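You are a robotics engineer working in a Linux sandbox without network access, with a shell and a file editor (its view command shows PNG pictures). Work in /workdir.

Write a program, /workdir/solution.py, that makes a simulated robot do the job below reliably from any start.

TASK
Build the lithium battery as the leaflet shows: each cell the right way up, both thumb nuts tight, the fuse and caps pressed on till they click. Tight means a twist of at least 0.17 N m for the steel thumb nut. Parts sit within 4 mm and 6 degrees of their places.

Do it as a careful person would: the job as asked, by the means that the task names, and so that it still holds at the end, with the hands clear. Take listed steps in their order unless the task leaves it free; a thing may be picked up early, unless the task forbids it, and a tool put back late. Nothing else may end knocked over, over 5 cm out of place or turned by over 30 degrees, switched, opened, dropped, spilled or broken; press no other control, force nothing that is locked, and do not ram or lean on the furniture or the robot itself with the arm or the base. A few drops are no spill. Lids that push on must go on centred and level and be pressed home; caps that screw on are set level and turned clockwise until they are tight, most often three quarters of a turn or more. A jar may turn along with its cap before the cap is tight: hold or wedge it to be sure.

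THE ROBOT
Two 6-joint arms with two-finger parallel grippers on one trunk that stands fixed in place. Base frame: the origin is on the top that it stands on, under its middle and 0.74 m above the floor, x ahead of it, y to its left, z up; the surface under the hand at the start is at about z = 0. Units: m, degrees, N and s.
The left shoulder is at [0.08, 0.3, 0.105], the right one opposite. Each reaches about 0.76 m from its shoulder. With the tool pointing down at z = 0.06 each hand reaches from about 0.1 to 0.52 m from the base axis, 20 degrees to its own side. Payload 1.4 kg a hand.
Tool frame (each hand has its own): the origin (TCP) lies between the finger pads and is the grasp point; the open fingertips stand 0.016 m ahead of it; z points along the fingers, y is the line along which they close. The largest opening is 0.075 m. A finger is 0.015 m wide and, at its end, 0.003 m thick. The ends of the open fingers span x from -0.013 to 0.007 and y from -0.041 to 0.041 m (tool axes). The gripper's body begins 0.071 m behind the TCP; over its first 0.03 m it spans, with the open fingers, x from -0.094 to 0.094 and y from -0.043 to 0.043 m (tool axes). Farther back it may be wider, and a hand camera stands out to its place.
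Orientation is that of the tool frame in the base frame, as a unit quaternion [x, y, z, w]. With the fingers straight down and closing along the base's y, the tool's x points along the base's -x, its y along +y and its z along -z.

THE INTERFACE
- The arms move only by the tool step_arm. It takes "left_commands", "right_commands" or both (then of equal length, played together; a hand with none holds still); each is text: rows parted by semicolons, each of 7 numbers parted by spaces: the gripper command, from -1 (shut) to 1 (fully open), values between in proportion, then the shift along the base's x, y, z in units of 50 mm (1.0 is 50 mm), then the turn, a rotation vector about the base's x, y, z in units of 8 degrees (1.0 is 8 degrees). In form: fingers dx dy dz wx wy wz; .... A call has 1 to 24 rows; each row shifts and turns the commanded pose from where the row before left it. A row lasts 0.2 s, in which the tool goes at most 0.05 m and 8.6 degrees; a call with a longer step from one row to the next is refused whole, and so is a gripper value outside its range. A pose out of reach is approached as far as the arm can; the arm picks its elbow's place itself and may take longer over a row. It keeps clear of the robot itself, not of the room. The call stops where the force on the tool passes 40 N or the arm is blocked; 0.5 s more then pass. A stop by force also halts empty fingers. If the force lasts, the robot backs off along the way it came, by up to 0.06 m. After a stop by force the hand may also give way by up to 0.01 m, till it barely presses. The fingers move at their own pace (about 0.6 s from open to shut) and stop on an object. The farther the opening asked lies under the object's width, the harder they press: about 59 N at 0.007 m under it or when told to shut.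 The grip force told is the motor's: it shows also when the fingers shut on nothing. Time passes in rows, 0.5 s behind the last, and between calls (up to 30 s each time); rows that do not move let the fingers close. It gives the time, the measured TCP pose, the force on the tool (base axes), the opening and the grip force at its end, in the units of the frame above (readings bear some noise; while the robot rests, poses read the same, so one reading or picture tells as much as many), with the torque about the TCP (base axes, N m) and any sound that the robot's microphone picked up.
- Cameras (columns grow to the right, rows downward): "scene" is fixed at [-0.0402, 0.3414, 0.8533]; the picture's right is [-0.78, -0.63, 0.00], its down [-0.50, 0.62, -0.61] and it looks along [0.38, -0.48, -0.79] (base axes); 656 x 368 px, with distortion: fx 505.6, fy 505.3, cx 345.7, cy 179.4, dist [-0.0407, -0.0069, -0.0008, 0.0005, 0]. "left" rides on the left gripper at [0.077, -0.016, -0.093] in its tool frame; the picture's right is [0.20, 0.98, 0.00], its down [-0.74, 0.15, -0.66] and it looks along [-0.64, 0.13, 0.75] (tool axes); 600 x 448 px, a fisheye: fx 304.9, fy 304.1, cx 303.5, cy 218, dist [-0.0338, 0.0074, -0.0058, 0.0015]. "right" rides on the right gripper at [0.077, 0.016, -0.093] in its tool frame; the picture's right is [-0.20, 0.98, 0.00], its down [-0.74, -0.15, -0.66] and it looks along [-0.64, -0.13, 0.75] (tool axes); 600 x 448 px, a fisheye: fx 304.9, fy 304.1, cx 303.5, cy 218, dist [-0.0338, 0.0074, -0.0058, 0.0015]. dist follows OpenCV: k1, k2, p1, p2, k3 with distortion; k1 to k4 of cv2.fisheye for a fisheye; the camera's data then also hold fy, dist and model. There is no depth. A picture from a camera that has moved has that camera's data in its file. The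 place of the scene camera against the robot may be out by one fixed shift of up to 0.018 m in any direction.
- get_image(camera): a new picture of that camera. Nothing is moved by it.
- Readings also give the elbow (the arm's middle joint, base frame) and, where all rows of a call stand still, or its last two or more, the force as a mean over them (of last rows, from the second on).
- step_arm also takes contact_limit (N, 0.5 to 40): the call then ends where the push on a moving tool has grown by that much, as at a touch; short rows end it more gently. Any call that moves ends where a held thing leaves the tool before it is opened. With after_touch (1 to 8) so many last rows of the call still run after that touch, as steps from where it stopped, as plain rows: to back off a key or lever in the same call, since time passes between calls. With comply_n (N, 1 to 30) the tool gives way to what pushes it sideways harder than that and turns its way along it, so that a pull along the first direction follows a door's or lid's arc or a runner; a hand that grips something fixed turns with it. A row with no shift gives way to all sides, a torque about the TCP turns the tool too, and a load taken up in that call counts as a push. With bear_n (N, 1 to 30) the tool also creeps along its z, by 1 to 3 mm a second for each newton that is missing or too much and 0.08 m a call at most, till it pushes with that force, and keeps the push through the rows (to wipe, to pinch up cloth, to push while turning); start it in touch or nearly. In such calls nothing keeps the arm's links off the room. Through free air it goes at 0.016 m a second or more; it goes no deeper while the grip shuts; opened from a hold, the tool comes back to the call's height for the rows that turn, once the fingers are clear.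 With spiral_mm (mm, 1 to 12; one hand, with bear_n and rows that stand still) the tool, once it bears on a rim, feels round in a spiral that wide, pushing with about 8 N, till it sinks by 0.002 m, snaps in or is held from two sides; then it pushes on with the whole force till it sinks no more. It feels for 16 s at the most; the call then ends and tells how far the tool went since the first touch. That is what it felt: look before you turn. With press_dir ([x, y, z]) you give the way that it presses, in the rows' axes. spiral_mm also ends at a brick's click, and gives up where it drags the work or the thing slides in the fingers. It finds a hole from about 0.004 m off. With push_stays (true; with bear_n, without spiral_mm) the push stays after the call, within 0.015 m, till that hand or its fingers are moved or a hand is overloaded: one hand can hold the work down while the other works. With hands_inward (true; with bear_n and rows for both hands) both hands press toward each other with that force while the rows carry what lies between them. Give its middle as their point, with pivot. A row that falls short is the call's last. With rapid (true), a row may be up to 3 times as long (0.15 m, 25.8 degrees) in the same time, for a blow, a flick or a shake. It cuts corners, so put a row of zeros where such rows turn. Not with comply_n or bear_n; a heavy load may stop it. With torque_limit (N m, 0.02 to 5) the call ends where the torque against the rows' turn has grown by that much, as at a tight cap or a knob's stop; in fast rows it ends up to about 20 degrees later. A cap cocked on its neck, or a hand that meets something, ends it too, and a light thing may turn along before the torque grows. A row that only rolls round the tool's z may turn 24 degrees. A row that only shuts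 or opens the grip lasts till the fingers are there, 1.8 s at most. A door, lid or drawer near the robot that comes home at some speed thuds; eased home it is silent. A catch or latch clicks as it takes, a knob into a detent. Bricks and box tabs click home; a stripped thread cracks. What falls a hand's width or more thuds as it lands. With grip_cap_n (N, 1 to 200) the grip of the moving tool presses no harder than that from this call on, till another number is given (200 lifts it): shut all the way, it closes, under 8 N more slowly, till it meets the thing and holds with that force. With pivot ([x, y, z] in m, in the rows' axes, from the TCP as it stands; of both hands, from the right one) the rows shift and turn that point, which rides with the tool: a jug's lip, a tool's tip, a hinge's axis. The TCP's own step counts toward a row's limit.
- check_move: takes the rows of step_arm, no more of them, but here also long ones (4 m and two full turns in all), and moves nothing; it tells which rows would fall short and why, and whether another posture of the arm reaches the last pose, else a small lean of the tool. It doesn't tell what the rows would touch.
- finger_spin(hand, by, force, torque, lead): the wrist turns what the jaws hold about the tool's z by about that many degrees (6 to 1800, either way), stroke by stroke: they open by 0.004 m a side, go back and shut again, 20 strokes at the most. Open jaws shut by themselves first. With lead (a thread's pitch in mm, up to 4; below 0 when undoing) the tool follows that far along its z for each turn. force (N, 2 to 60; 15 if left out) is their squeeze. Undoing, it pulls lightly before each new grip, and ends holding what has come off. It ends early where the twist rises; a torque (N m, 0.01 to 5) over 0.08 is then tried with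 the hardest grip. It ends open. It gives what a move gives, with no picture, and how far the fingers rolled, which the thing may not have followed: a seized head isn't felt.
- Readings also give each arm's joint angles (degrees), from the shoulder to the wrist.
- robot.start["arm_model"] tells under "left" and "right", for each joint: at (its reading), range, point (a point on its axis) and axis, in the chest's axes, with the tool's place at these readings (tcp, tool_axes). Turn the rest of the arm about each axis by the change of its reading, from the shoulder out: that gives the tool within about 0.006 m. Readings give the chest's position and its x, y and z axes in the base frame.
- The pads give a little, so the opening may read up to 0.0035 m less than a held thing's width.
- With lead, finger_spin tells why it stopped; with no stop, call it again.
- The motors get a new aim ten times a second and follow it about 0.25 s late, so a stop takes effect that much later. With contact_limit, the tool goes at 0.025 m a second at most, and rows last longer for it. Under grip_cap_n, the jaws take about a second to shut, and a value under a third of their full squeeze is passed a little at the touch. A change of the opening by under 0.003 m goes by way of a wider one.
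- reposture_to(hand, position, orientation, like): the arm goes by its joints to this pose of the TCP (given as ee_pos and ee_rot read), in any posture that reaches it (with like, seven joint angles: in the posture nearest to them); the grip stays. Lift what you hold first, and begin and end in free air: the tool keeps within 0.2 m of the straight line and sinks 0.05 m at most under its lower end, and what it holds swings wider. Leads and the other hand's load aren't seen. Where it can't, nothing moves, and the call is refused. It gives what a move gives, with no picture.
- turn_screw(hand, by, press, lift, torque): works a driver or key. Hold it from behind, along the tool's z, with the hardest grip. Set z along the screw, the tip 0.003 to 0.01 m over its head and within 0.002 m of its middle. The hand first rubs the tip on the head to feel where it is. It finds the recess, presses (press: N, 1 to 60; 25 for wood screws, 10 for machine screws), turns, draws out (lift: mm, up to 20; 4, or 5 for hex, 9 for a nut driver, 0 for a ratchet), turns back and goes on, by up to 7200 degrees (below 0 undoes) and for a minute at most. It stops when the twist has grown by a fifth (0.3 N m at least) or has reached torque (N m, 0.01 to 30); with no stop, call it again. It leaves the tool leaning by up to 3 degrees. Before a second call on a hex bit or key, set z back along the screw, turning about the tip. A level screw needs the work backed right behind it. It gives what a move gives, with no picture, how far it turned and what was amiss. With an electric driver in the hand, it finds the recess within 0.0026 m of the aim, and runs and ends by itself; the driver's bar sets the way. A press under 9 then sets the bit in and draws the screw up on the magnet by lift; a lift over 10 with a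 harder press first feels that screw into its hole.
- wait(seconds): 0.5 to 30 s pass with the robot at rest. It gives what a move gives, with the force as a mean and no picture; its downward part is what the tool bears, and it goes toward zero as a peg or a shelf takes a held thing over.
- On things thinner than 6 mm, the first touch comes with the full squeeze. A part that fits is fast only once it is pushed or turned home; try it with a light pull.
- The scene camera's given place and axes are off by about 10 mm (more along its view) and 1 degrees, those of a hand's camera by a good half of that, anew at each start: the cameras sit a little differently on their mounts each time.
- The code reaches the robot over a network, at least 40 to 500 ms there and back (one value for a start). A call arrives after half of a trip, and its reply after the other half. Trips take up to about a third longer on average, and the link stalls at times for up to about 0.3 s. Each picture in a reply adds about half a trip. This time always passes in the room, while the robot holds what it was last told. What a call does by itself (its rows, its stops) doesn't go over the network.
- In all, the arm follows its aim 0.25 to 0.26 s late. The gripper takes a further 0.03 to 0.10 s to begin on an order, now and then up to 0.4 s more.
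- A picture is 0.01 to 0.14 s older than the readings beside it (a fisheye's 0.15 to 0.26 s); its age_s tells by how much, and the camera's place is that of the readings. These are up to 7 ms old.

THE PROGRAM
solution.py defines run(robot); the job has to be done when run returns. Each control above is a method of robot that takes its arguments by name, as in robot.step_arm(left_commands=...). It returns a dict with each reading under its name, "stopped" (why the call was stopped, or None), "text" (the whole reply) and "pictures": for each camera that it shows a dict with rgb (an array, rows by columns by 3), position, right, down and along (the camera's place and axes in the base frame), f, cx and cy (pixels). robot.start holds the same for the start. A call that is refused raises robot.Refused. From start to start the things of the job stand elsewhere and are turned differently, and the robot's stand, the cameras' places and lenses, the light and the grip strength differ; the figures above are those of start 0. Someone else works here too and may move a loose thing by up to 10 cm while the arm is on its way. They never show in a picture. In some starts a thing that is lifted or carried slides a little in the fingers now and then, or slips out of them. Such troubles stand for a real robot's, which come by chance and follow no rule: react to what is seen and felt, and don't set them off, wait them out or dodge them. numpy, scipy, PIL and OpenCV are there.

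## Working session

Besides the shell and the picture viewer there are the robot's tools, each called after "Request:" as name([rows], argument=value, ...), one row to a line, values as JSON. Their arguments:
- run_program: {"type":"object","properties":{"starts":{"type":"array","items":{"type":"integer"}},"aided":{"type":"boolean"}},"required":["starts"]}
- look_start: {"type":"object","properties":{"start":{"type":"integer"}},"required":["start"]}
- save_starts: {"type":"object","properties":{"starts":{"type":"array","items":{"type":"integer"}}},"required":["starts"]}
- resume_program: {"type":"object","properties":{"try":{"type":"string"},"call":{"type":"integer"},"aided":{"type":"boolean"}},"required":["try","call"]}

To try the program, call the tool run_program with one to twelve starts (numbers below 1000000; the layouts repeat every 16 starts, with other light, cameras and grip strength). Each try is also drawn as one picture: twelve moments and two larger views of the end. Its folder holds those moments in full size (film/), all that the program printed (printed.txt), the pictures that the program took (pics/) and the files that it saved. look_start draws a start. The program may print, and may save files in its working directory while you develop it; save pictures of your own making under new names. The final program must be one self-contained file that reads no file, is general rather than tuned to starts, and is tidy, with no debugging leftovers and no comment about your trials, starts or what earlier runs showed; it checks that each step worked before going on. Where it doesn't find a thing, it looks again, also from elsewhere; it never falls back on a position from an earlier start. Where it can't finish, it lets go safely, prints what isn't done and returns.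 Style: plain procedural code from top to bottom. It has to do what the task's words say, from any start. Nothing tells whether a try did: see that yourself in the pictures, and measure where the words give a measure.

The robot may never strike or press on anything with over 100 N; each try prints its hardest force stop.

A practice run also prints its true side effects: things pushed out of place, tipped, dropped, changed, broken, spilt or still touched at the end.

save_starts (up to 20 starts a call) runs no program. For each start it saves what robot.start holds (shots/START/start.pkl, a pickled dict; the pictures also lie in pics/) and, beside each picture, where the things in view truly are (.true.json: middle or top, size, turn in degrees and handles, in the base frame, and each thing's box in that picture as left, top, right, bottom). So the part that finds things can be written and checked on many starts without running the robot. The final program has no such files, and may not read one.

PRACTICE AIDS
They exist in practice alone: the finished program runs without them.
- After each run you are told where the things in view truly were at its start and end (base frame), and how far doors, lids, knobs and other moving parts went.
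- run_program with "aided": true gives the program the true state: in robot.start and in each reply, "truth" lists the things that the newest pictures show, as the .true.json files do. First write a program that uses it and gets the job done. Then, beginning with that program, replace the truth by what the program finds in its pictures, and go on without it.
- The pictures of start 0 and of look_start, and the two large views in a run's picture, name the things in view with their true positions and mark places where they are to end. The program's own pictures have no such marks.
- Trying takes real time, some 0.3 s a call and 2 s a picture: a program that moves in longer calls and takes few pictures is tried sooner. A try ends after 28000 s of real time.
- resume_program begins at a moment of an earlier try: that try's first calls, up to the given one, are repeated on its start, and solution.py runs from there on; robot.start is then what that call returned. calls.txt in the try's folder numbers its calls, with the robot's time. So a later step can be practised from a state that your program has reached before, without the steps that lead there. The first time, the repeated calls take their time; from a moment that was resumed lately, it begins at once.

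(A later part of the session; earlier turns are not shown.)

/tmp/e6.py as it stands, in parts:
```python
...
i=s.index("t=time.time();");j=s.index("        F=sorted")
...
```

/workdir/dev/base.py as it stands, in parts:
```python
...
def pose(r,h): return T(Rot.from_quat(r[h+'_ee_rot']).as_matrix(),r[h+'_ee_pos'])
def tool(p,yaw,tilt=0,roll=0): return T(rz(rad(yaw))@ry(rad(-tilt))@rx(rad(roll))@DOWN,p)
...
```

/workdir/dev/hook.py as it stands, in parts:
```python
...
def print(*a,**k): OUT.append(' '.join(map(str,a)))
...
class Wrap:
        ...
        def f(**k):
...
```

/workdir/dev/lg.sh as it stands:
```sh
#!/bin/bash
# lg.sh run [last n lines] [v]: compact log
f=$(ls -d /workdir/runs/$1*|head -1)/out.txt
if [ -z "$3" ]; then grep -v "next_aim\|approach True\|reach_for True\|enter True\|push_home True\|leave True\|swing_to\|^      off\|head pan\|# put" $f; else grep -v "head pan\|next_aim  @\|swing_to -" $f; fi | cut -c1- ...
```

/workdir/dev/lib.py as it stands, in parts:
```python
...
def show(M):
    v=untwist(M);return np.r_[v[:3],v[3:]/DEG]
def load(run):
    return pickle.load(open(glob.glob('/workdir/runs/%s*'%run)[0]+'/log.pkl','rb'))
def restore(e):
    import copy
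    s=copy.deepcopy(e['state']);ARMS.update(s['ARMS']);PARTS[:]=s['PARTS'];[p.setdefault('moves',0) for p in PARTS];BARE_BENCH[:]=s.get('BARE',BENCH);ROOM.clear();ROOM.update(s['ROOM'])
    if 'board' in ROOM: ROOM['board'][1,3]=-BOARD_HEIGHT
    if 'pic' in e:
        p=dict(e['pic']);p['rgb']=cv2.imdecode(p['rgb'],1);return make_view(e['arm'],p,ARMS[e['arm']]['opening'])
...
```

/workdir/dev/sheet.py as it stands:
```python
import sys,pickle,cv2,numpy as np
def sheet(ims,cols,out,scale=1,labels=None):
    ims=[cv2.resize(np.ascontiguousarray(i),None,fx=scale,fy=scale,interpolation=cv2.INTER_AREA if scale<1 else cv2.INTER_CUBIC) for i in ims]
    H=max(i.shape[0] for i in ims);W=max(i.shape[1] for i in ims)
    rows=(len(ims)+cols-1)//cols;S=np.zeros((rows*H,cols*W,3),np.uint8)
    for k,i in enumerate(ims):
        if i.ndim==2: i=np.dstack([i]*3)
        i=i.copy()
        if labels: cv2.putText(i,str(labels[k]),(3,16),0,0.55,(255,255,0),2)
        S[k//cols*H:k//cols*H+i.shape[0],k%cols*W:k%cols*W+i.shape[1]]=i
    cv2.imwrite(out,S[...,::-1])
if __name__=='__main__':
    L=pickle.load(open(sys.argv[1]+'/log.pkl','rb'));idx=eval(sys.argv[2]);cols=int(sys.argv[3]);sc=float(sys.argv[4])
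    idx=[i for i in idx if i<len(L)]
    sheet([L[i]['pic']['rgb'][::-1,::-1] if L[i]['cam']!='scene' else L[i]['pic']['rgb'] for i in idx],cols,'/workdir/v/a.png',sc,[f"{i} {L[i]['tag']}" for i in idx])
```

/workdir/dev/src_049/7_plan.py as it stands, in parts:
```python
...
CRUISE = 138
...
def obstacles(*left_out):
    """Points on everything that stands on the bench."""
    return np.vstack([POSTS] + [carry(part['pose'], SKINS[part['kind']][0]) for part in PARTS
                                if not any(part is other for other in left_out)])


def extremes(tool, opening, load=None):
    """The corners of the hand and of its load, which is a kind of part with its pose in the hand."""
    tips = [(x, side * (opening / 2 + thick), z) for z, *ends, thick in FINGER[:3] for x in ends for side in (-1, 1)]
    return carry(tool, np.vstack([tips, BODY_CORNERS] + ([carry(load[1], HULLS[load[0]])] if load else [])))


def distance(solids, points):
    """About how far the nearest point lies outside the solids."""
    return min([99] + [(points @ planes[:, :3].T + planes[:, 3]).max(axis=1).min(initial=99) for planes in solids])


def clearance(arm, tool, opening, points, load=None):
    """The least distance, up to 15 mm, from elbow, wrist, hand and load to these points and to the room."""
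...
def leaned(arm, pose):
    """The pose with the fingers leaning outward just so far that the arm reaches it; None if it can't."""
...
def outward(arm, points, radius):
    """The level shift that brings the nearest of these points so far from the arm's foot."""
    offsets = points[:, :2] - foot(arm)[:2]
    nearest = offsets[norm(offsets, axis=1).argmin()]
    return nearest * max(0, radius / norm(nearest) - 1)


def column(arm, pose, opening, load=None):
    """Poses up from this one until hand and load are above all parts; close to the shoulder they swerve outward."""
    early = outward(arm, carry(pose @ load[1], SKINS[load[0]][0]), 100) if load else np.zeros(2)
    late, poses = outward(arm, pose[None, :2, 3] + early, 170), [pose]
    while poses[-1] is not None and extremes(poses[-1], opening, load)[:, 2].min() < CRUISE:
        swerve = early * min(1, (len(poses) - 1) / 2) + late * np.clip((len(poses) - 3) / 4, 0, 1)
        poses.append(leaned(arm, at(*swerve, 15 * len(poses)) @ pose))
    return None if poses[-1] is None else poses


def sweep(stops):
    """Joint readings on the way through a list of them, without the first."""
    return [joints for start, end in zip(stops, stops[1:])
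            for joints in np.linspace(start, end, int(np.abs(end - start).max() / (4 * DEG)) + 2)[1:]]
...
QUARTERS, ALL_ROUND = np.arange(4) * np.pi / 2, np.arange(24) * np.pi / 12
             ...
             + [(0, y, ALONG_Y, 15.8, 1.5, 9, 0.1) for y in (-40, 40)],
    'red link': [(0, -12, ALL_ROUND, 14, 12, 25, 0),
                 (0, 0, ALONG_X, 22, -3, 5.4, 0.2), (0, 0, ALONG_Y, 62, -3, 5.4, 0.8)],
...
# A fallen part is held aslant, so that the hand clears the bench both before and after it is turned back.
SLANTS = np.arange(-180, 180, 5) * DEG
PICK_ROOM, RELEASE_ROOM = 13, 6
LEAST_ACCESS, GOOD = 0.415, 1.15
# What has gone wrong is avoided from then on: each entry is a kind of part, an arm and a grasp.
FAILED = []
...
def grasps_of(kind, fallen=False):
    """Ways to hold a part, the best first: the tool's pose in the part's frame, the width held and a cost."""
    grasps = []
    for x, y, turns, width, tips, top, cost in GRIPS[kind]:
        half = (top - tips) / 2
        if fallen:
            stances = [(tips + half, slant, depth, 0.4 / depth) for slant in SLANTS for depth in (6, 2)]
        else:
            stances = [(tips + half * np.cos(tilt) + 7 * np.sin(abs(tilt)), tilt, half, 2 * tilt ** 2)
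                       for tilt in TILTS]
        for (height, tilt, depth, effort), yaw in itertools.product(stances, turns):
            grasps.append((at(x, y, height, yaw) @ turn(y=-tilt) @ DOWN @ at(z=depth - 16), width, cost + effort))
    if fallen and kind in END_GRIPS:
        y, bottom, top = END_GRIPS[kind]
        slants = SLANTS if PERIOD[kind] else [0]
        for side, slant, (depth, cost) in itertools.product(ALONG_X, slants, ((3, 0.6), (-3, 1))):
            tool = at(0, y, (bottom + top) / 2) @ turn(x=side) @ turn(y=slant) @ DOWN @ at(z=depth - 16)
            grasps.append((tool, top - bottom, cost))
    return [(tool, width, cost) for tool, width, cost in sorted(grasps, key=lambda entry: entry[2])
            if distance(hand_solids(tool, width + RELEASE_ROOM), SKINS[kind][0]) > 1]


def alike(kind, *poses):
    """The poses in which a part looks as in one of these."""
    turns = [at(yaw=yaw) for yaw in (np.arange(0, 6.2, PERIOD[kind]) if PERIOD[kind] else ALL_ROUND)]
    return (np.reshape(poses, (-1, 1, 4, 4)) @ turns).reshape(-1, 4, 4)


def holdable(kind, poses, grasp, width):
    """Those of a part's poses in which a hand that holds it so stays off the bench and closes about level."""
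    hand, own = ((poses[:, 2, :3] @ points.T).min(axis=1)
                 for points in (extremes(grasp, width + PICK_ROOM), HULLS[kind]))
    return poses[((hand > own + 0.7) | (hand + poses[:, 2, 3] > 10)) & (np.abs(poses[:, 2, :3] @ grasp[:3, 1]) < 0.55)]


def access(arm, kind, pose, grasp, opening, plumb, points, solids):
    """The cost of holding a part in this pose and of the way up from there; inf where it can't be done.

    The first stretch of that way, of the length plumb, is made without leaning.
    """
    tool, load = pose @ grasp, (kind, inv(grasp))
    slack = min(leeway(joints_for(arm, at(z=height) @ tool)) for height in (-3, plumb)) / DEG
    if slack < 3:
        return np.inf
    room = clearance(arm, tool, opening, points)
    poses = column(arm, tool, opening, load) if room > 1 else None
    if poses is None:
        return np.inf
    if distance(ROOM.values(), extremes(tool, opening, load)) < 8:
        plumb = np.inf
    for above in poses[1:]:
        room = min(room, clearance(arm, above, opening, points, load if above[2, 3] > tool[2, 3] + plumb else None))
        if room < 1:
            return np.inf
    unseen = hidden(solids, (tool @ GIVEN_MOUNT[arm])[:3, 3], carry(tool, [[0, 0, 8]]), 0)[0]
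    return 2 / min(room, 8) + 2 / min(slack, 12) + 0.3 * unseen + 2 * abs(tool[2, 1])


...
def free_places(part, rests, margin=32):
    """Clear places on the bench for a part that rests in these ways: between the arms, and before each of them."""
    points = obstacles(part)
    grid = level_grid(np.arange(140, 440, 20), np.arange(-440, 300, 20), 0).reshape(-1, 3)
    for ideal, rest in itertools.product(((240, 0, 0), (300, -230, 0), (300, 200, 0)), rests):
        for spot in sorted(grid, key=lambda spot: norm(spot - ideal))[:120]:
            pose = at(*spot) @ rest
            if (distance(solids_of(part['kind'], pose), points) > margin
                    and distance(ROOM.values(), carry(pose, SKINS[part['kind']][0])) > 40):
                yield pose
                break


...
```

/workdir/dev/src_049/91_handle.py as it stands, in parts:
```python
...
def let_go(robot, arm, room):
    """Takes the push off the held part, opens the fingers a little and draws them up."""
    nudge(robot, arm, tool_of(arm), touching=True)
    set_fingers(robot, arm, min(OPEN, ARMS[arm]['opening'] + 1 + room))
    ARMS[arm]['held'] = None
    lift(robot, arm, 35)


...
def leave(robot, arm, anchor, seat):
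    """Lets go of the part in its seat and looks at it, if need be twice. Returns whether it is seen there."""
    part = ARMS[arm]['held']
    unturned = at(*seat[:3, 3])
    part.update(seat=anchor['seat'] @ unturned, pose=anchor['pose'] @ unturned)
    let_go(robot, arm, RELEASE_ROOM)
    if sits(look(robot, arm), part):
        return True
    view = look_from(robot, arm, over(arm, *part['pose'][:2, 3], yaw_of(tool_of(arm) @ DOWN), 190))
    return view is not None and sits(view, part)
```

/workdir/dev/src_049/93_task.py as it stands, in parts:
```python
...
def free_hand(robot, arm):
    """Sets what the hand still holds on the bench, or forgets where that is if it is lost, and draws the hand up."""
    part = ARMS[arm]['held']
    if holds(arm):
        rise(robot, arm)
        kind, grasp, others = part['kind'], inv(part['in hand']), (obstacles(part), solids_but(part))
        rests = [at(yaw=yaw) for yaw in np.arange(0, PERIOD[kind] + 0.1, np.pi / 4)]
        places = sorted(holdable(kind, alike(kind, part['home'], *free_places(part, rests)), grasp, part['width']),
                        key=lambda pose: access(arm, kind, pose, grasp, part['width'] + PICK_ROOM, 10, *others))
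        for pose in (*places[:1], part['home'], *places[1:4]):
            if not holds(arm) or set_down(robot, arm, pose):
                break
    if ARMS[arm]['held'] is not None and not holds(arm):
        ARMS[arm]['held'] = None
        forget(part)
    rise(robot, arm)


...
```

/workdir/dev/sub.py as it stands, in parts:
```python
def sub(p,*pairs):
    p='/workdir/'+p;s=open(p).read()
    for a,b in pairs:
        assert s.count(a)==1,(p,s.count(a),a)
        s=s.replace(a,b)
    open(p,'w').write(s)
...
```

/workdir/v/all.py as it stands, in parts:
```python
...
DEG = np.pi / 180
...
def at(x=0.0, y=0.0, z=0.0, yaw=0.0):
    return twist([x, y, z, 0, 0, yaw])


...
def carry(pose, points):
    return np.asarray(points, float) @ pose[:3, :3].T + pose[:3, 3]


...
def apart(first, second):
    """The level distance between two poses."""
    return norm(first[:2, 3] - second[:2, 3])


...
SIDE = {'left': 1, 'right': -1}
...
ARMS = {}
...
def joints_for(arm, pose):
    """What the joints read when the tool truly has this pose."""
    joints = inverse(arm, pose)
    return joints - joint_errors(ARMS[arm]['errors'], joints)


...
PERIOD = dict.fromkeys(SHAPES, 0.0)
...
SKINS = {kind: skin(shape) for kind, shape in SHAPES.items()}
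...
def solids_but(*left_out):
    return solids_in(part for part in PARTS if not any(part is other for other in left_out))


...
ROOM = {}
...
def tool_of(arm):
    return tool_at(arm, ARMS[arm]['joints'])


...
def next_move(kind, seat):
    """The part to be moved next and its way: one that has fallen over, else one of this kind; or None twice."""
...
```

```bash
cd /workdir; cat src/90_track.py; cat dev/pl.py; cat dev/pl6.py; cat dev/sub.py
```

```text
# ---------------------------------------------------------------- keeping track of the parts

# How far a part may be from where it is believed to be: on the bench, in its seat, in the fingers, or as seen from
# an arm that is pushed aside.
NEAR = np.array([5, 5, 2, 0.15 * DEG, 0.15 * DEG, 4 * DEG])
SEATED = np.array([0.3, 0.3, 0.03, 0.01 * DEG, 0.01 * DEG, 0.3 * DEG])
GRIPPED = np.array([0.3, 0.3, 0.3, 0.1 * DEG, 0.4 * DEG, 0.5 * DEG])
SLIPPED = np.array([3, 0.3, 3, 0.3 * DEG, 6 * DEG, 3 * DEG])
SHAKEN = np.array([5, 5, 5, 0.3 * DEG, 0.3 * DEG, 0.5 * DEG])
REACHES = (10, 7, 4, 2.5, 1.5)
IN_SIGHT = 110


def is_small(part):
    return part['kind'] in SMALL


def is_link(part):
    return part['kind'].endswith('link')


def riding(part, borne):
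    return [(other['kind'], inv(part['pose']) @ other['pose']) for other in borne]


def sight(view, part, spread, axes=None, reaches=REACHES, borne=()):
    """Fits a part, with any parts borne by it, near where it is believed to be.

    Returns its pose, the share of the edges that are found there, and the number of edges in sight.
    """
    others = solids_but(part, *borne)
    fits = [fit(view, part['kind'], part['pose'], spread, others, reaches[first:], axes, riding(part, borne))
            for first in range(0, len(reaches) - 1, 2)]
    return max(fits, key=lambda found: found[1] * found[2])


def top_of_stack():
    """The uppermost of the big parts that are built in."""
    return next(part for kind in LANDMARKS[::-1] for part in seated() if part['kind'] == kind)


def move_stack(top, pose):
    base = pose @ inv(top['seat'])
    for part in seated():
        part['pose'] = base @ part['seat']


def stack_parts():
    """The top of the battery and, while that is the holder, the cells in it."""
    top = top_of_stack()
    return [top] + [part for part in seated() if part is not top and top['kind'] == 'holder']


def stack_in_sight(view, tool):
    """How many of the battery's edges the camera would see past its load with the tool in this pose."""
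    top, *cells = stack_parts()
    held = ARMS[view['arm']]['held']
    others = solids_but(top, held, *cells) + (solids_of(held['kind'], tool @ held['in hand']) if held else [])
    return len(visible_edges({**view, 'tool': tool}, top['kind'], top['pose'], others, riding(top, cells)))


def sight_stack(view):
    """Measures where the battery stands, by its top; it may have been moved. Returns whether it is seen."""
    top, *cells = stack_parts()
    last, sideways = top['pose'], (view['tool'] @ view['mount'])[:3, :2]

    def starts():
        yield [last]
        yield [at(*sideways @ shift) @ last for shift in itertools.product((-6, 0, 6), repeat=2)]
        yield [like(pose, last, np.pi) for pose in guesses([view], top['kind'], around(last, 130), 4, last[2, 3])]

    best, most = last, 0
    for poses in starts():
        to_beat = 1.15 * most
        for start in poses:
            move_stack(top, start)
            spread = SHAKEN if apart(start, last) < 10 else LOOSE
            pose, support, count = sight(view, top, spread, view['tool'], (20, 14, *REACHES), cells)
            support *= min(1, count / 60) * (1 if apart(pose, last) < 20 or support > 0.5 else 0)
            if support > max(most, to_beat):
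                best, most = pose, support
        if most > 0.55:
            break
    seen = most > (0.32 if top['kind'] == 'holder' else 0.42)
    move_stack(top, best if seen else last)
    return seen


def holds(arm):
    """Whether the fingers still have their load between them."""
    held = ARMS[arm]['held']
    return held is not None and ARMS[arm]['opening'] > min(4, held['width'] / 3)


def edges_of(view, part, pose):
    """The visible edges of a part in this pose, their pixels and their normals."""
    edges = visible_edges(view, part['kind'], pose, solids_but(part))
    return (edges, *in_pixels(view, pose, edges))


def learn_load(view, part, pose):
    """Notes how a part sits in the fingers, and just where the picture shows its edges."""
    edges, pixels, normals = edges_of(view, part, pose)
    offsets, clear = nearest_edges(view, pixels, normals, 2.5)
    marks = [values[clear > 0.5] for values in (edges, pixels + offsets[:, None] * normals, normals)]
    part.update({'pose': pose, 'in hand': inv(view['tool']) @ pose, 'marks': marks, 'gauged': False})


def slid_pose(view, part):
    """The pose that fits best of all those into which a part can slide or swivel between the fingers."""
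    axes, others = view['tool'] @ turn(y=-np.arcsin(view['tool'][2, 0])), solids_but(part)
    spread, pitches = (SLIPPED * [1, 1, 1, 1, 0.1, 0.3], [0]) if is_small(part) else (SLIPPED, [0, -14, 14, -28, 28])
    starts = [axes @ twist([x, 0, z, 0, pitch * DEG, 0]) @ inv(axes) @ part['pose']
              for x, z, pitch in itertools.product((0, -6, 6, -12, 12), (0, 6), pitches) if abs(x * pitch) < 100]
    for reaches in ((10, 7, 4), (4, 2.5, 1.5)):
        fits = [fit(view, part['kind'], start, spread, others, reaches, axes) for start in starts]
        starts = [pose for pose, _, _ in sorted(fits, key=lambda found: (0.3 - found[1]) * found[2])[:4]]
    return starts[0]


def telling(view, pose, rival, edges, pixels, normals):
    """How well the picture shows those of a pose's edges that the rival pose would put elsewhere."""
    shifts = project(view, carry(rival, edges[:, :3])) - project(view, carry(pose, edges[:, :3]))
    moved = np.abs((shifts * normals).sum(axis=1)) > 1.5
    return found_edges(*nearest_edges(view, pixels, normals, 1.5))[moved].mean() if moved.sum() > 5 else np.nan


def sight_load(view, fresh=False):
    """Measures how the held part sits in the fingers, if it is new there or has slid. Returns whether it is held."""
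    part = ARMS[view['arm']]['held']
    if not holds(view['arm']):
        return False
    old = part['pose'] = view['tool'] @ part['in hand']
    if fresh:
        old = sight(view, part, GRIPPED, view['tool'])[0]
        learn_load(view, part, old)
        marks = edges_of(view, part, old)
    else:
        bare = ~hidden(solids_but(part), eye_of(view), carry(old, part['marks'][0][:, :3]), 0.8)
        marks = [values[bare] for values in part['marks']]
        if bare.sum() < 10 or found_edges(*nearest_edges(view, *marks[1:], 1.5)).mean() > 0.7:
            return True
    new = slid_pose(view, part)
    before, after = telling(view, old, new, *marks), telling(view, new, old, *edges_of(view, part, new))
    jump = norm(project(view, carry(new, marks[0][:, :3])) - project(view, carry(old, marks[0][:, :3])), axis=1)
    if before < 0.33 and after > before + 0.3 and (fresh or jump.mean() > 2.2):
        learn_load(view, part, new)
    return True


def sight_loose(view, part):
    """Measures where a part is on the bench, near where it is believed to be. Returns how sure that is."""
    if part['pose'][2, 2] > FLAT:
        part['pose'] = at(z=-part['pose'][2, 3]) @ level(part['pose'])
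    middle = middle_of(part['kind'], part['pose'])
    ray = eye_of(view) - middle
    height_known = is_small(part) and ray[2] > 0.4 * norm(ray)
    pose, support, _ = sight(view, part, NEAR * [1, 1, 0.15 if height_known else 1, 1, 1, 1], at(*middle))
    sure = support * np.sqrt(colour_match(view, part['kind'], pose, solids_but(part))[0])
    if sure > least_sure(part['kind']):
        part['pose'] = pose
    return sure


def in_view(view, part):
    return colour_match(view, part['kind'], part['pose'], solids_but(part))[1] > 0.5


def locate(view, part):
    """Measures where a loose part is, or finds it close by if it has been moved. Returns whether it is seen."""
    kind, sure = part['kind'], sight_loose(view, part)
    seen = sure > least_sure(kind)
    if sure < 0.5 and upright(part['pose']):
        others = [other for other in PARTS if other is not part]
        finds = standing_finds([view], kind, around(part['pose'], 25 if seen else 120), others)
        found, surer = max(finds, key=lambda entry: entry[1], default=(None, 0))
        if surer > max(sure + 0.1, 0.4, least_sure(kind)):
            part['pose'], seen = min(alike(kind, level(found)), key=lambda pose: miss(pose, part['pose'])), True
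    return seen


def review(view, place, target=None):
    """Measures anew what stands round a place, but for one part. Returns the parts that are no longer seen there."""
    near = [part for part in loose() if part is not target and apart(part['pose'], place) < 150]
    gone = [part for part in near if in_view(view, part) and not locate(view, part)]
    if apart(top_of_stack()['pose'], place) < 220 and stack_in_sight(view, view['tool']) > 2 * IN_SIGHT:
        sight_stack(view)
    return gone
# pl.py layouts... : dry run of the planner
exec(open('/workdir/dev/lib.py').read())
S=pickle.load(open('/workdir/v/states.pkl','rb'))
def tag(w): return '%s%.1f/%d'%(w['arm'][0],w['cost'],round(np.arcsin(w['grasp'][2,0])/DEG))
O=[]
def move(robot,part,way):
    if 'seat' in way:
        if way['cost']>1.7: O.append('%s:%s'%(part['kind'],tag(way)))
        A=part_of(FITS[part['kind']][0]);part.update(seat=A['seat']@way['seat'],pose=A['pose']@way['seat'])
    else:
        O.append('(%s %s)'%(part['kind'],tag(way)));part['pose']=way['end'];part['moves']+=1
    return True
def survey(robot): return True
def search(*a): return False
def fasten(robot,*N):
    for n in N:
        s=plan_strokes(n);O.append('st%d'%((s['last']-s['first'])/DEG) if s else 'NOSTROKE')
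    return True
def go(k):
    restore({'state':S[k]});t=time.time();O[:]=['L%d'%k];U=['cells', 'frame', 'links', 'cover', 'nuts', 'fuse', 'caps']
    for a in ARMS.values(): a['held']=None
    build(None,U)
    print(*O,U or '','t%.0f'%(time.time()-t),flush=True)
if __name__=='__main__':
    from multiprocessing import Pool
    Pool(2).map(go,[int(a) for a in sys.argv[1:]] or range(16),1)
exec(open('/workdir/dev/lib.py').read())
r,c,kind=sys.argv[1].split(':');L=load(r);e=min(L,key=lambda e:abs(e['state']['calls']-int(c)));restore({'state':e['state']})
p=part_of(kind);pts=obstacles(p);so=solids_but(p);print(show(p['pose']),p['pose'][2,:3],{k:v.round(2) for k,v in ROOM.items() if k!='leaflet'})
R=int(sys.argv[2]) if sys.argv[2:] else 13
from collections import Counter
C=Counter();best=[]
for g,w,cost in grasps_of(kind,not upright(p['pose'])):
  for arm in SIDE:
    for q in holdable(kind,alike(kind,p['pose']),g,w):
        tool=q@g
        sl=min(leeway(joints_for(arm,at(z=h)@tool)) for h in (-3,20))/DEG
        room=clearance(arm,tool,w+R,pts)
        a=access(arm,kind,q,g,w+R,20,pts,so)
        C[arm,sl>3,room>1,a<9]+=1
        best.append((min(sl-3,room-1),arm,round(sl,1),round(room,1),round(a,2),tool[:3,2].round(2),tool[:3,0].round(2),(joints_for(arm,tool)/DEG).round()))
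print(C)
for b in sorted(best,key=lambda b:-b[0])[:8]: print(b[1:])
b=sorted(best,key=lambda b:-b[0])[0]
for g,w,cost in grasps_of(kind,not upright(p['pose'])):
    for q in holdable(kind,alike(kind,p['pose']),g,w):
        tool=q@g
        if np.allclose(tool[:3,2].round(2),b[5]):
            print([(o['kind'],round(distance(hand_solids(tool,w+R),carry(o['pose'],SKINS[o['kind']][0])),1)) for o in PARTS if o is not p],[round(distance([s],pts),1) for s in hand_solids(tool,w+R)]);sys.exit()
def sub(p,*pairs):
    p='/workdir/'+p;s=open(p).read()
    for a,b in pairs:
        assert s.count(a)==1,(p,s.count(a),a)
        s=s.replace(a,b)
    open(p,'w').write(s)
def cut(p,a,b,new):
    p='/workdir/'+p;s=open(p).read();i=s.index(a);j=s.index(b,i+1) if b else len(s)
    open(p,'w').write(s[:i]+new+s[j:])
```

```bash
cd /workdir; export OMP_NUM_THREADS=1; python3 - <<'E'
exec(open('/workdir/dev/sub.py').read())
sub('src/7_plan.py',
("'red link': [(0, -12, ALL_ROUND, 14, 12, 25, 0),","'red link': [(0, -12, ALL_ROUND, 14, 14, 25, 0),"),
('''    """Poses up from this one until hand and load are above all parts; close to the shoulder they swerve outward."""
    early = outward(arm, carry(pose @ load[1], SKINS[load[0]][0]), 100) if load else np.zeros(2)
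    late, poses = outward(arm, pose[None, :2, 3] + early, 170), [pose]
    while poses[-1] is not None and extremes(poses[-1], opening, load)[:, 2].min() < CRUISE:
        swerve = early * min(1, (len(poses) - 1) / 2) + late * np.clip((len(poses) - 3) / 4, 0, 1)
        poses.append(leaned(arm, at(*swerve, 15 * len(poses)) @ pose))
    return None if poses[-1] is None else poses
''','''    """Poses up from this one until hand and load are above all parts; close to the shoulder they swerve outward.

    A load that is close to the arm's foot is first drawn away from it, just off the bench.
    """
    early = outward(arm, carry(pose @ load[1], SKINS[load[0]][0]), 108) if load else np.zeros(2)
    late, poses = outward(arm, pose[None, :2, 3] + early, 170), [pose]
    while poses[-1] is not None and extremes(poses[-1], opening, load)[:, 2].min() < CRUISE:
        poses.append(leaned(arm, at(*early + late * np.clip((len(poses) - 3) / 4, 0, 1), 15 * len(poses)) @ pose))
    if early.any() and len(poses) > 1:
        poses[1:1] = [at(*early * share, 8) @ pose for share in (0, 0, 0.33, 0.67, 1, 1, 1)]
    return None if poses[-1] is None else poses
'''),
('''        room = min(room, clearance(arm, above, opening, points, load if above[2, 3] > tool[2, 3] + plumb else None))
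''','''        free = above[2, 3] > tool[2, 3] + plumb or (plumb < np.inf and apart(above, tool) > 1)
        room = min(room, clearance(arm, above, opening, points, load if free else None))
'''),
('''            stances = [(tips + half, slant, depth, 0.4 / depth) for slant in SLANTS for depth in (6, 2)]
''','''            stances = [(tips + half + shift, slant, depth, effort) for slant in SLANTS for depth, shift, effort in HOLDS]
'''),
('''SLANTS = np.arange(-180, 180, 5) * DEG
''','''SLANTS = np.arange(-180, 180, 5) * DEG
# How far the fingertips then reach past its axis, how far along that axis they are shifted, and the cost of that.
HOLDS = ((6, 0, 0.07), (2, 0, 0.2), (2, -5, 0.9), (2, 4, 0.9))
'''))
sub('src/91_handle.py',
('''    let_go(robot, arm, RELEASE_ROOM)
    if sits''','''    in_slot = part['kind'] in ('red link', 'black link') and carry(inv(part['in hand']), [0, 0, 16])[2] < 11.5
    let_go(robot, arm, 3 if in_slot else RELEASE_ROOM)
    if sits'''))
E
grep -n "def apart" -A3 src/*.py; awk 'length>120' src/*.py; python3 dev/pl6.py 049_start127:829:"red cap" 6 | cut -c1-250; W=170 dev/lg.sh 049_start137 22 v
```

```text
src/1_geometry.py:59:def apart(first, second):
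src/1_geometry.py-60-    """The level distance between two poses."""
src/1_geometry.py-61-    return norm(first[:2, 3] - second[:2, 3])
src/1_geometry.py-62-
            stances = [(tips + half + shift, slant, depth, effort) for slant in SLANTS for depth, shift, effort in HOLDS]
[ 301.83 -297.18    9.54  119.35   15.49 -119.44] [-1. -0.  0.] {'wall': array([[  0.  ,   1.  ,   0.  , 699.06]]), 'board': array([[  0.  ,  -1.  ,   0.  ,  52.94],
       [  0.  ,   0.  ,   1.  , -80.  ]])}
Counter({('left', np.False_, np.False_, False): 284, ('right', np.True_, np.False_, False): 144, ('right', np.False_, np.False_, False): 138, ('right', np.False_, np.True_, False): 3, ('left', np.True_, np.False_, False): 2, ('right', np.True_, np.Tr
('right', np.float64(12.8), np.float64(2.6), np.float64(1.25), array([ 0.68,  0.18, -0.71]), array([-0.68, -0.18, -0.71]), array([ -8., -36., 162.,  11., -15., -16.]))
('right', np.float64(12.3), np.float64(0.9), inf, array([ 0.68,  0.18, -0.71]), array([-0.68, -0.18, -0.71]), array([ -9., -38., 162.,  13., -15., -16.]))
('right', np.float64(12.0), np.float64(0.7), inf, array([ 0.68,  0.18, -0.71]), array([-0.68, -0.18, -0.71]), array([ -9., -37., 162.,  11., -15., -16.]))
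('right', np.float64(16.3), np.float64(0.2), inf, array([ 0.62,  0.16, -0.77]), array([-0.74, -0.2 , -0.64]), array([ -8., -34., 158.,  18., -13., -16.]))
('right', np.float64(11.9), np.float64(-1.1), inf, array([ 0.68,  0.18, -0.71]), array([-0.68, -0.18, -0.71]), array([-10., -39., 163.,  14., -16., -17.]))
('right', np.float64(16.7), np.float64(-1.5), inf, array([ 0.62,  0.16, -0.77]), array([-0.74, -0.2 , -0.64]), array([ -7., -33., 158.,  17., -13., -16.]))
('right', np.float64(16.4), np.float64(-3.2), inf, array([ 0.62,  0.16, -0.77]), array([-0.74, -0.2 , -0.64]), array([ -7., -32., 158.,  15., -12., -16.]))
('right', np.float64(17.3), np.float64(-4.2), inf, array([ 0.62,  0.16, -0.77]), array([-0.74, -0.2 , -0.64]), array([ -6., -32., 157.,  16., -12., -15.]))
[('holder', np.float64(4.8)), ('frame', np.float64(11.5)), ('cover', np.float64(5.7)), ('minus cell', np.float64(54.9)), ('plus cell', np.float64(59.5)), ('plus cell', np.float64(56.1)), ('plus cell', np.float64(27.5)), ('minus cell', np.float64(50.6
  approach False @360
      off [-0.5  8.3 89.8 19.7  2.3 -0.3] F [1.5 0.1 0. ] @365
      off [-1.8  2.6 46.2 10.5  1.4 -0.2] F [-0.2  0.4  0.2] @367
  approach False @367
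      off [-0.8  8.4 89.5 20.2  2.3 -0.5] F [ 1.9 -0.2  1.4] @372
      off [-0.6  1.6 48.  10.5  1.3 -0.2] F [-0.6 -0.5 -0.4] @374
  approach False @374
  set_down False @382
  set_down False @383
  STOP@388 stopped in row 3 (right hand): the arm was blocked (forearm on something outside); the commanded pose is now the measured one
  TEXT@388 the right forearm leant on something, up to 31 N
  set_down False @388
  free_hand None @389
A frame could not be put in.
  free_hand None @390
    SLID [ 0.5  5.7  0.4  4.1  0.4 -1.7] z39 @393
    SLID [-0.3 12.   1.5  5.4 -0.1  0.6] z33 @395
  STOP@396 stopped in row 2 (right hand): the force on the tool passed its limit at 42 N (the readings are from after the stop); the commanded pose is now the measured on
  set_down True @400
  free_hand None @401
Not done: frame, links, cover, nuts, fuse, caps
# end call 402 pic 144 t 1253 cpu 187
```

```bash
cd /workdir; export OMP_NUM_THREADS=1; python3 - <<'E'
exec(open('/workdir/dev/sub.py').read())
sub('src/7_plan.py',("""            stances = [(tips + half + shift, slant, depth, effort) for slant in SLANTS for depth, shift, effort in HOLDS]
""","""            stances = [(tips + half + shift, slant, depth, effort)
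                       for slant in SLANTS for depth, shift, effort in HOLDS]
"""))
exec(open('/workdir/dev/lib.py').read())
def st(r,c):
    L=load(r);e=min(L,key=lambda e:abs(e['state']['calls']-int(c)));restore({'state':e['state']});return e
st('049_start127',829);t=time.time()
p,w=next_move('red cap',at(0,-12,24.8));print(p and p['kind'],w and (w['cost'],w['arm'],w['opening'],show(w['end'])),time.time()-t)
for c in (376,382,383,387,389):
    e=st('049_start137',c);a=ARMS['right'];print(e['state']['calls'],a['joints']/DEG,tool_of('right')[:3,3],tool_of('right')[:3,2],a['held'] and show(a['held']['in hand']))
print(ROOM)
st('049_start137',376);part=ARMS['right']['held'];arm='right'
kind, grasp, others = part['kind'], inv(part['in hand']), (obstacles(part), solids_but(part))
rests = [at(yaw=yaw) for yaw in np.arange(0, PERIOD[kind] + 0.1, np.pi / 4)]
for pose in holdable(kind, alike(kind, part['home'], *free_places(part, rests)), grasp, part['width']):
    print(show(pose),access(arm, kind, pose, grasp, part['width'] + PICK_ROOM, 10, *others),joints_for(arm,pose@grasp)/DEG)
E
sed -n 383,390p runs/049_start137/calls.txt | cut -c1-200
```

```text
red cap (np.float64(2.6448988978093815), 'right', 34, array([240.71,  -1.24,   1.4 ,  -5.21,  -9.03, -59.85])) 1.1677582263946533
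377 [-2.81 12.52 75.19 83.64 -5.16  6.11] [ 371.11 -297.45  189.66] [ 0.15  0.08 -0.99] [  -0.13  -36.11   20.45 -120.16  119.69   -8.74]
381 [-59.43  -5.7  127.72  66.79   4.49 -33.91] [ 108.08 -458.74   60.05] [-0.15  0.09 -0.99] [  -0.11  -36.11   20.48 -120.17  119.73   -8.78]
381 [-59.43  -5.7  127.72  66.79   4.49 -33.91] [ 108.08 -458.74   60.05] [-0.15  0.09 -0.99] [  -0.11  -36.11   20.48 -120.17  119.73   -8.78]
381 [-59.43  -5.7  127.72  66.79   4.49 -33.91] [ 108.08 -458.74   60.05] [-0.15  0.09 -0.99] [  -0.11  -36.11   20.48 -120.17  119.73   -8.78]
393 [-59.26  -5.74 128.11  67.67   4.88 -33.52] [ 104.86 -454.16   60.44] [-0.16  0.1  -0.98] [  -0.11  -36.11   20.48 -120.17  119.73   -8.78]
{'leaflet': array([[  -0.96,   -0.01,    0.29,  527.01],
       [  -0.  ,   -1.  ,   -0.  , -550.89],
       [   0.  ,    0.  ,   -1.  ,   -0.  ],
       [  -0.  ,    1.  ,    0.  ,  116.89],
       [   0.94,    0.01,    0.34, -704.35]]), 'wall': array([[  0.  ,   1.  ,   0.  , 699.89]]), 'board': array([[  0.  ,  -1.  ,   0.  ,  52.11],
       [  0.  ,   0.  ,   1.  , -80.  ]])}
[  87.11 -484.      3.18   -1.04   -0.33 -112.36] 0.4917681173217287 [-59.12  -1.92 133.71  58.91   5.03 -33.18]
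[  87.11 -484.      3.18   -0.29    0.94   67.63] 0.5537191248712687 [-107.55  -15.11  143.94   46.42  -10.87   98.17]
383 802.9 s step_arm
384 805.0 s step_arm
385 806.2 s step_arm
386 808.0 s step_arm
387 810.0 s step_arm
388 811.1 s step_arm
389 813.2 s step_arm
390 814.2 s step_arm
```

```bash
cd /workdir; export OMP_NUM_THREADS=1; ls runs/049_start137/film; python3 - <<'E'
exec(open('/workdir/dev/lib.py').read())
fs=sorted(glob.glob('/workdir/runs/049_start137/film/*'))
ims=[cv2.imread(f)[:,:,::-1] for f in fs[-5:-1]]
print([i.shape for i in ims])
sheet(ims,2,'/workdir/v/a.png',1.2,[f.split('/')[-1] for f in fs[-5:-1]])
L=load('049_start137')
for e in L:
    if 378<e['state']['calls']<402:
        restore({'state':e['state']});print(e['state']['calls'],e.get('tag'),ARMS['right']['joints']/DEG,tool_of('right')[:3,3])
E
grep -n -A3 "set_down False @383" runs/049_start137/out.txt | cut -c1-250
```

```text
00_0s.png
01_32s.png
02_70s.png
03_123s.png
04_158s.png
05_202s.png
06_254s.png
07_317s.png
08_400s.png
09_560s.png
10_691s.png
11_847s.png
[(400, 640, 3), (400, 640, 3), (400, 640, 3), (400, 640, 3)]
381 set_down [-59.43  -5.7  127.72  66.79   4.49 -33.91] [ 108.08 -458.74   60.05]
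393 set_down [-59.26  -5.74 128.11  67.67   4.88 -33.52] [ 104.86 -454.16   60.44]
395 set_down [-56.98  -3.09 129.61  66.23   8.56 -31.43] [ 100.5  -452.88   51.05]
400 set_down [-56.73  -3.71 124.13  74.01   9.44 -30.3 ] [  99.32 -453.08   79.57]
174:  set_down False @383
175-  STOP@388 stopped in row 3 (right hand): the arm was blocked (forearm on something outside); the commanded pose is now the measured one
176-  TEXT@388 the right forearm leant on something, up to 31 N
177-  set_down False @388
```

View /workdir/v/a.png

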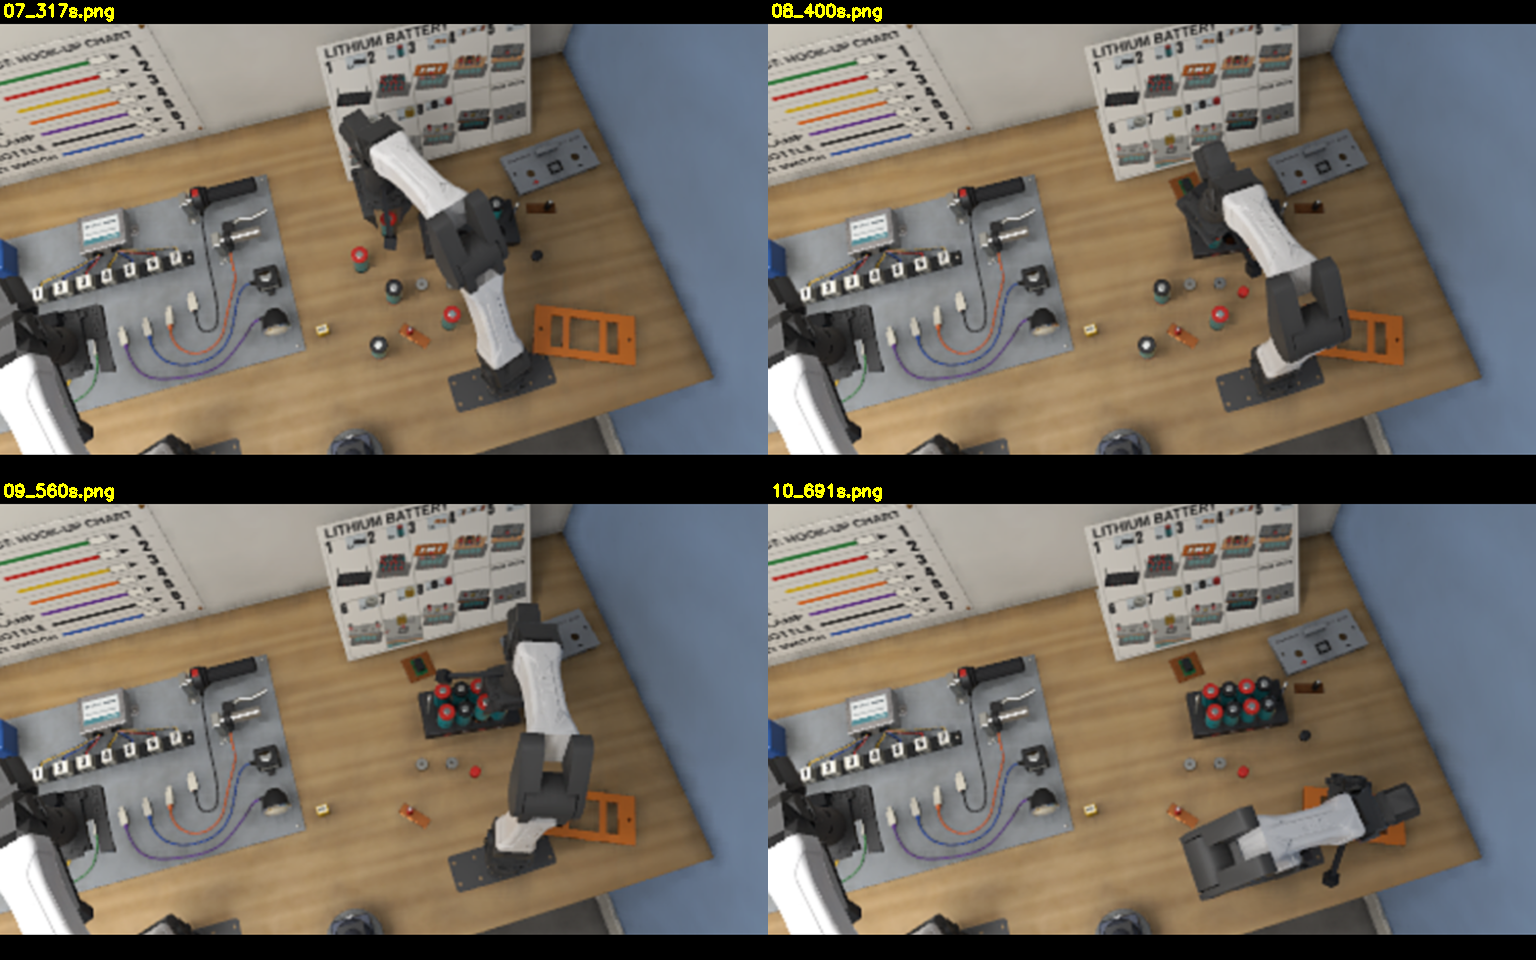

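```bash
cd /workdir; export OMP_NUM_THREADS=1; python3 - <<'E'
exec(open('/workdir/dev/sub.py').read())
sub('src/7_plan.py',
('''def column(arm, pose, opening, load=None):''','''def off_the_foot(arm, kind, pose):
    """The level shift, if any, that a part needs before it can be lifted past the arm's shoulder."""
    return outward(arm, carry(pose, SKINS[kind][0]), 108)


def column(arm, pose, opening, load=None):'''),
('''    early = outward(arm, carry(pose @ load[1], SKINS[load[0]][0]), 108) if load else np.zeros(2)
''','''    early = off_the_foot(arm, load[0], pose @ load[1]) if load else np.zeros(2)
'''),
('''                    and distance(ROOM.values(), carry(pose, SKINS[part['kind']][0])) > 40):
''','''                    and distance(ROOM.values(), carry(pose, SKINS[part['kind']][0])) > 40
                    and not any(off_the_foot(arm, part['kind'], pose).any() for arm in SIDE)):
'''))
sub('src/93_task.py',
('''        places = sorted(holdable(kind, alike(kind, part['home'], *free_places(part, rests)), grasp, part['width']),
''','''        home = at(*off_the_foot(arm, kind, part['home'])) @ part['home']
        places = sorted(holdable(kind, alike(kind, home, *free_places(part, rests)), grasp, part['width']),
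'''),
("for pose in (*places[:1], part['home'], *places[1:4]):","for pose in (*places[:1], home, *places[1:4]):"))
E
awk 'length>120' src/*.py; timeout 570 python3 dev/pl.py
```

```text
L1 (plus cell l1.2/0) st240 st142  t37
L0 (wide link r0.9/-8) (minus cell l1.2/0) (red link l1.0/-8) (black link l1.0/20) st135 st240  t69
L2 (fuse r0.8/0) (wide link r0.8/0) st232 st239  t38
L4 (minus cell l1.1/0) st240 st157  t42
L3 (plus cell l1.2/0) (frame r1.4/-8) (red link l0.8/-16) (cover r1.1/-16) st195 st239  t64
L5 (fuse r0.8/0) (plus cell l1.1/0) st232 st255  t38
L7 (red link l0.9/20) st240 st239  t32
L6 (minus cell l1.2/0) (frame r1.5/0) (wide link l0.9/-8) (red link l0.8/-24) st225 st232  t71
L8 (fuse r0.8/0) (red link r0.9/20) st239 st232  t37
L9 (fuse r0.8/0) st232 st232  t24
L11 frame:r1.8/-24 st232 st232  t40
L10 (minus cell l1.1/10) (black link r0.9/10) st157 st239  t48
L12 (fuse r0.8/0) frame:r1.8/-8 st240 st240  t40
L13 (minus cell l1.2/0) (cover r1.0/-16) st239 st165  t44
L15 st239 st240  t25
L14 (minus cell l1.2/0) st239 st157  t52
```

```bash
cd /workdir; grep -H -B3 -A6 "leave False" runs/04[5679]_start*/out.txt | grep -E "leave False|came_out|height_over" | cut -c1-140; W=150 dev/lg.sh 049_start134 400 | grep -A28 "begin black link" | cut -c1-150
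```

```text
runs/047_start121/out.txt-    height_over -1.0 [ 0.8 -1.7 -1.  -0.1 -0.2 -0.2] @931
runs/047_start121/out.txt:  leave False @937
runs/047_start121/out.txt-  forget black cap(345,-390 lean0) came_out @962
runs/047_start121/out.txt-  came_out True @962
runs/049_start134/out.txt-    height_over 0.1 [ 1.  -0.1 -0.  -0.2  0.  -0.2] @564
runs/049_start134/out.txt:  leave False @570
runs/049_start134/out.txt-  came_out False @609
# begin black link call 526 pic 203 t 1677 cpu 270
  pick True black link right c1.34 tilt-0 w12.3 [-0.1 -0.7 -0.4  0.   0.3 -0.4] @537
  gauge True [-8.  -2.9 23.4] @543
    height_over 8.7 [-0.6  2.   8.5  0.3 -0.1 -0. ] @556
    height_over 1.4 [ 1.1 -0.5  1.3 -0.2  0.  -0.8] @562
    height_over 0.1 [ 1.  -0.1 -0.  -0.2  0.  -0.2] @564
  leave False @570
  search False @609
  came_out False @609
# begin cover call 609 pic 237 t 2037 cpu 430
  pick True cover right c1.39 tilt-8 w27.6 [ 2.4  0.3 -0.5 -0.   0.1  0.1] @623
  glance False @629
    watch False holds True @629
  approach False @629
  glance False @638
    watch False holds True @638
  approach False @638
  glance False @647
    watch False holds True @647
  approach False @647
  glance False @656
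    watch False holds True @656
  approach False @656
  set_down True @669
  free_hand None @670
  search True @672
  pick True cover right c1.45 tilt-0 w22.3 [ 1.1  0.3  0.1 -0.1  0.2  0.2] @683
  glance True @689
  approach False @690
```

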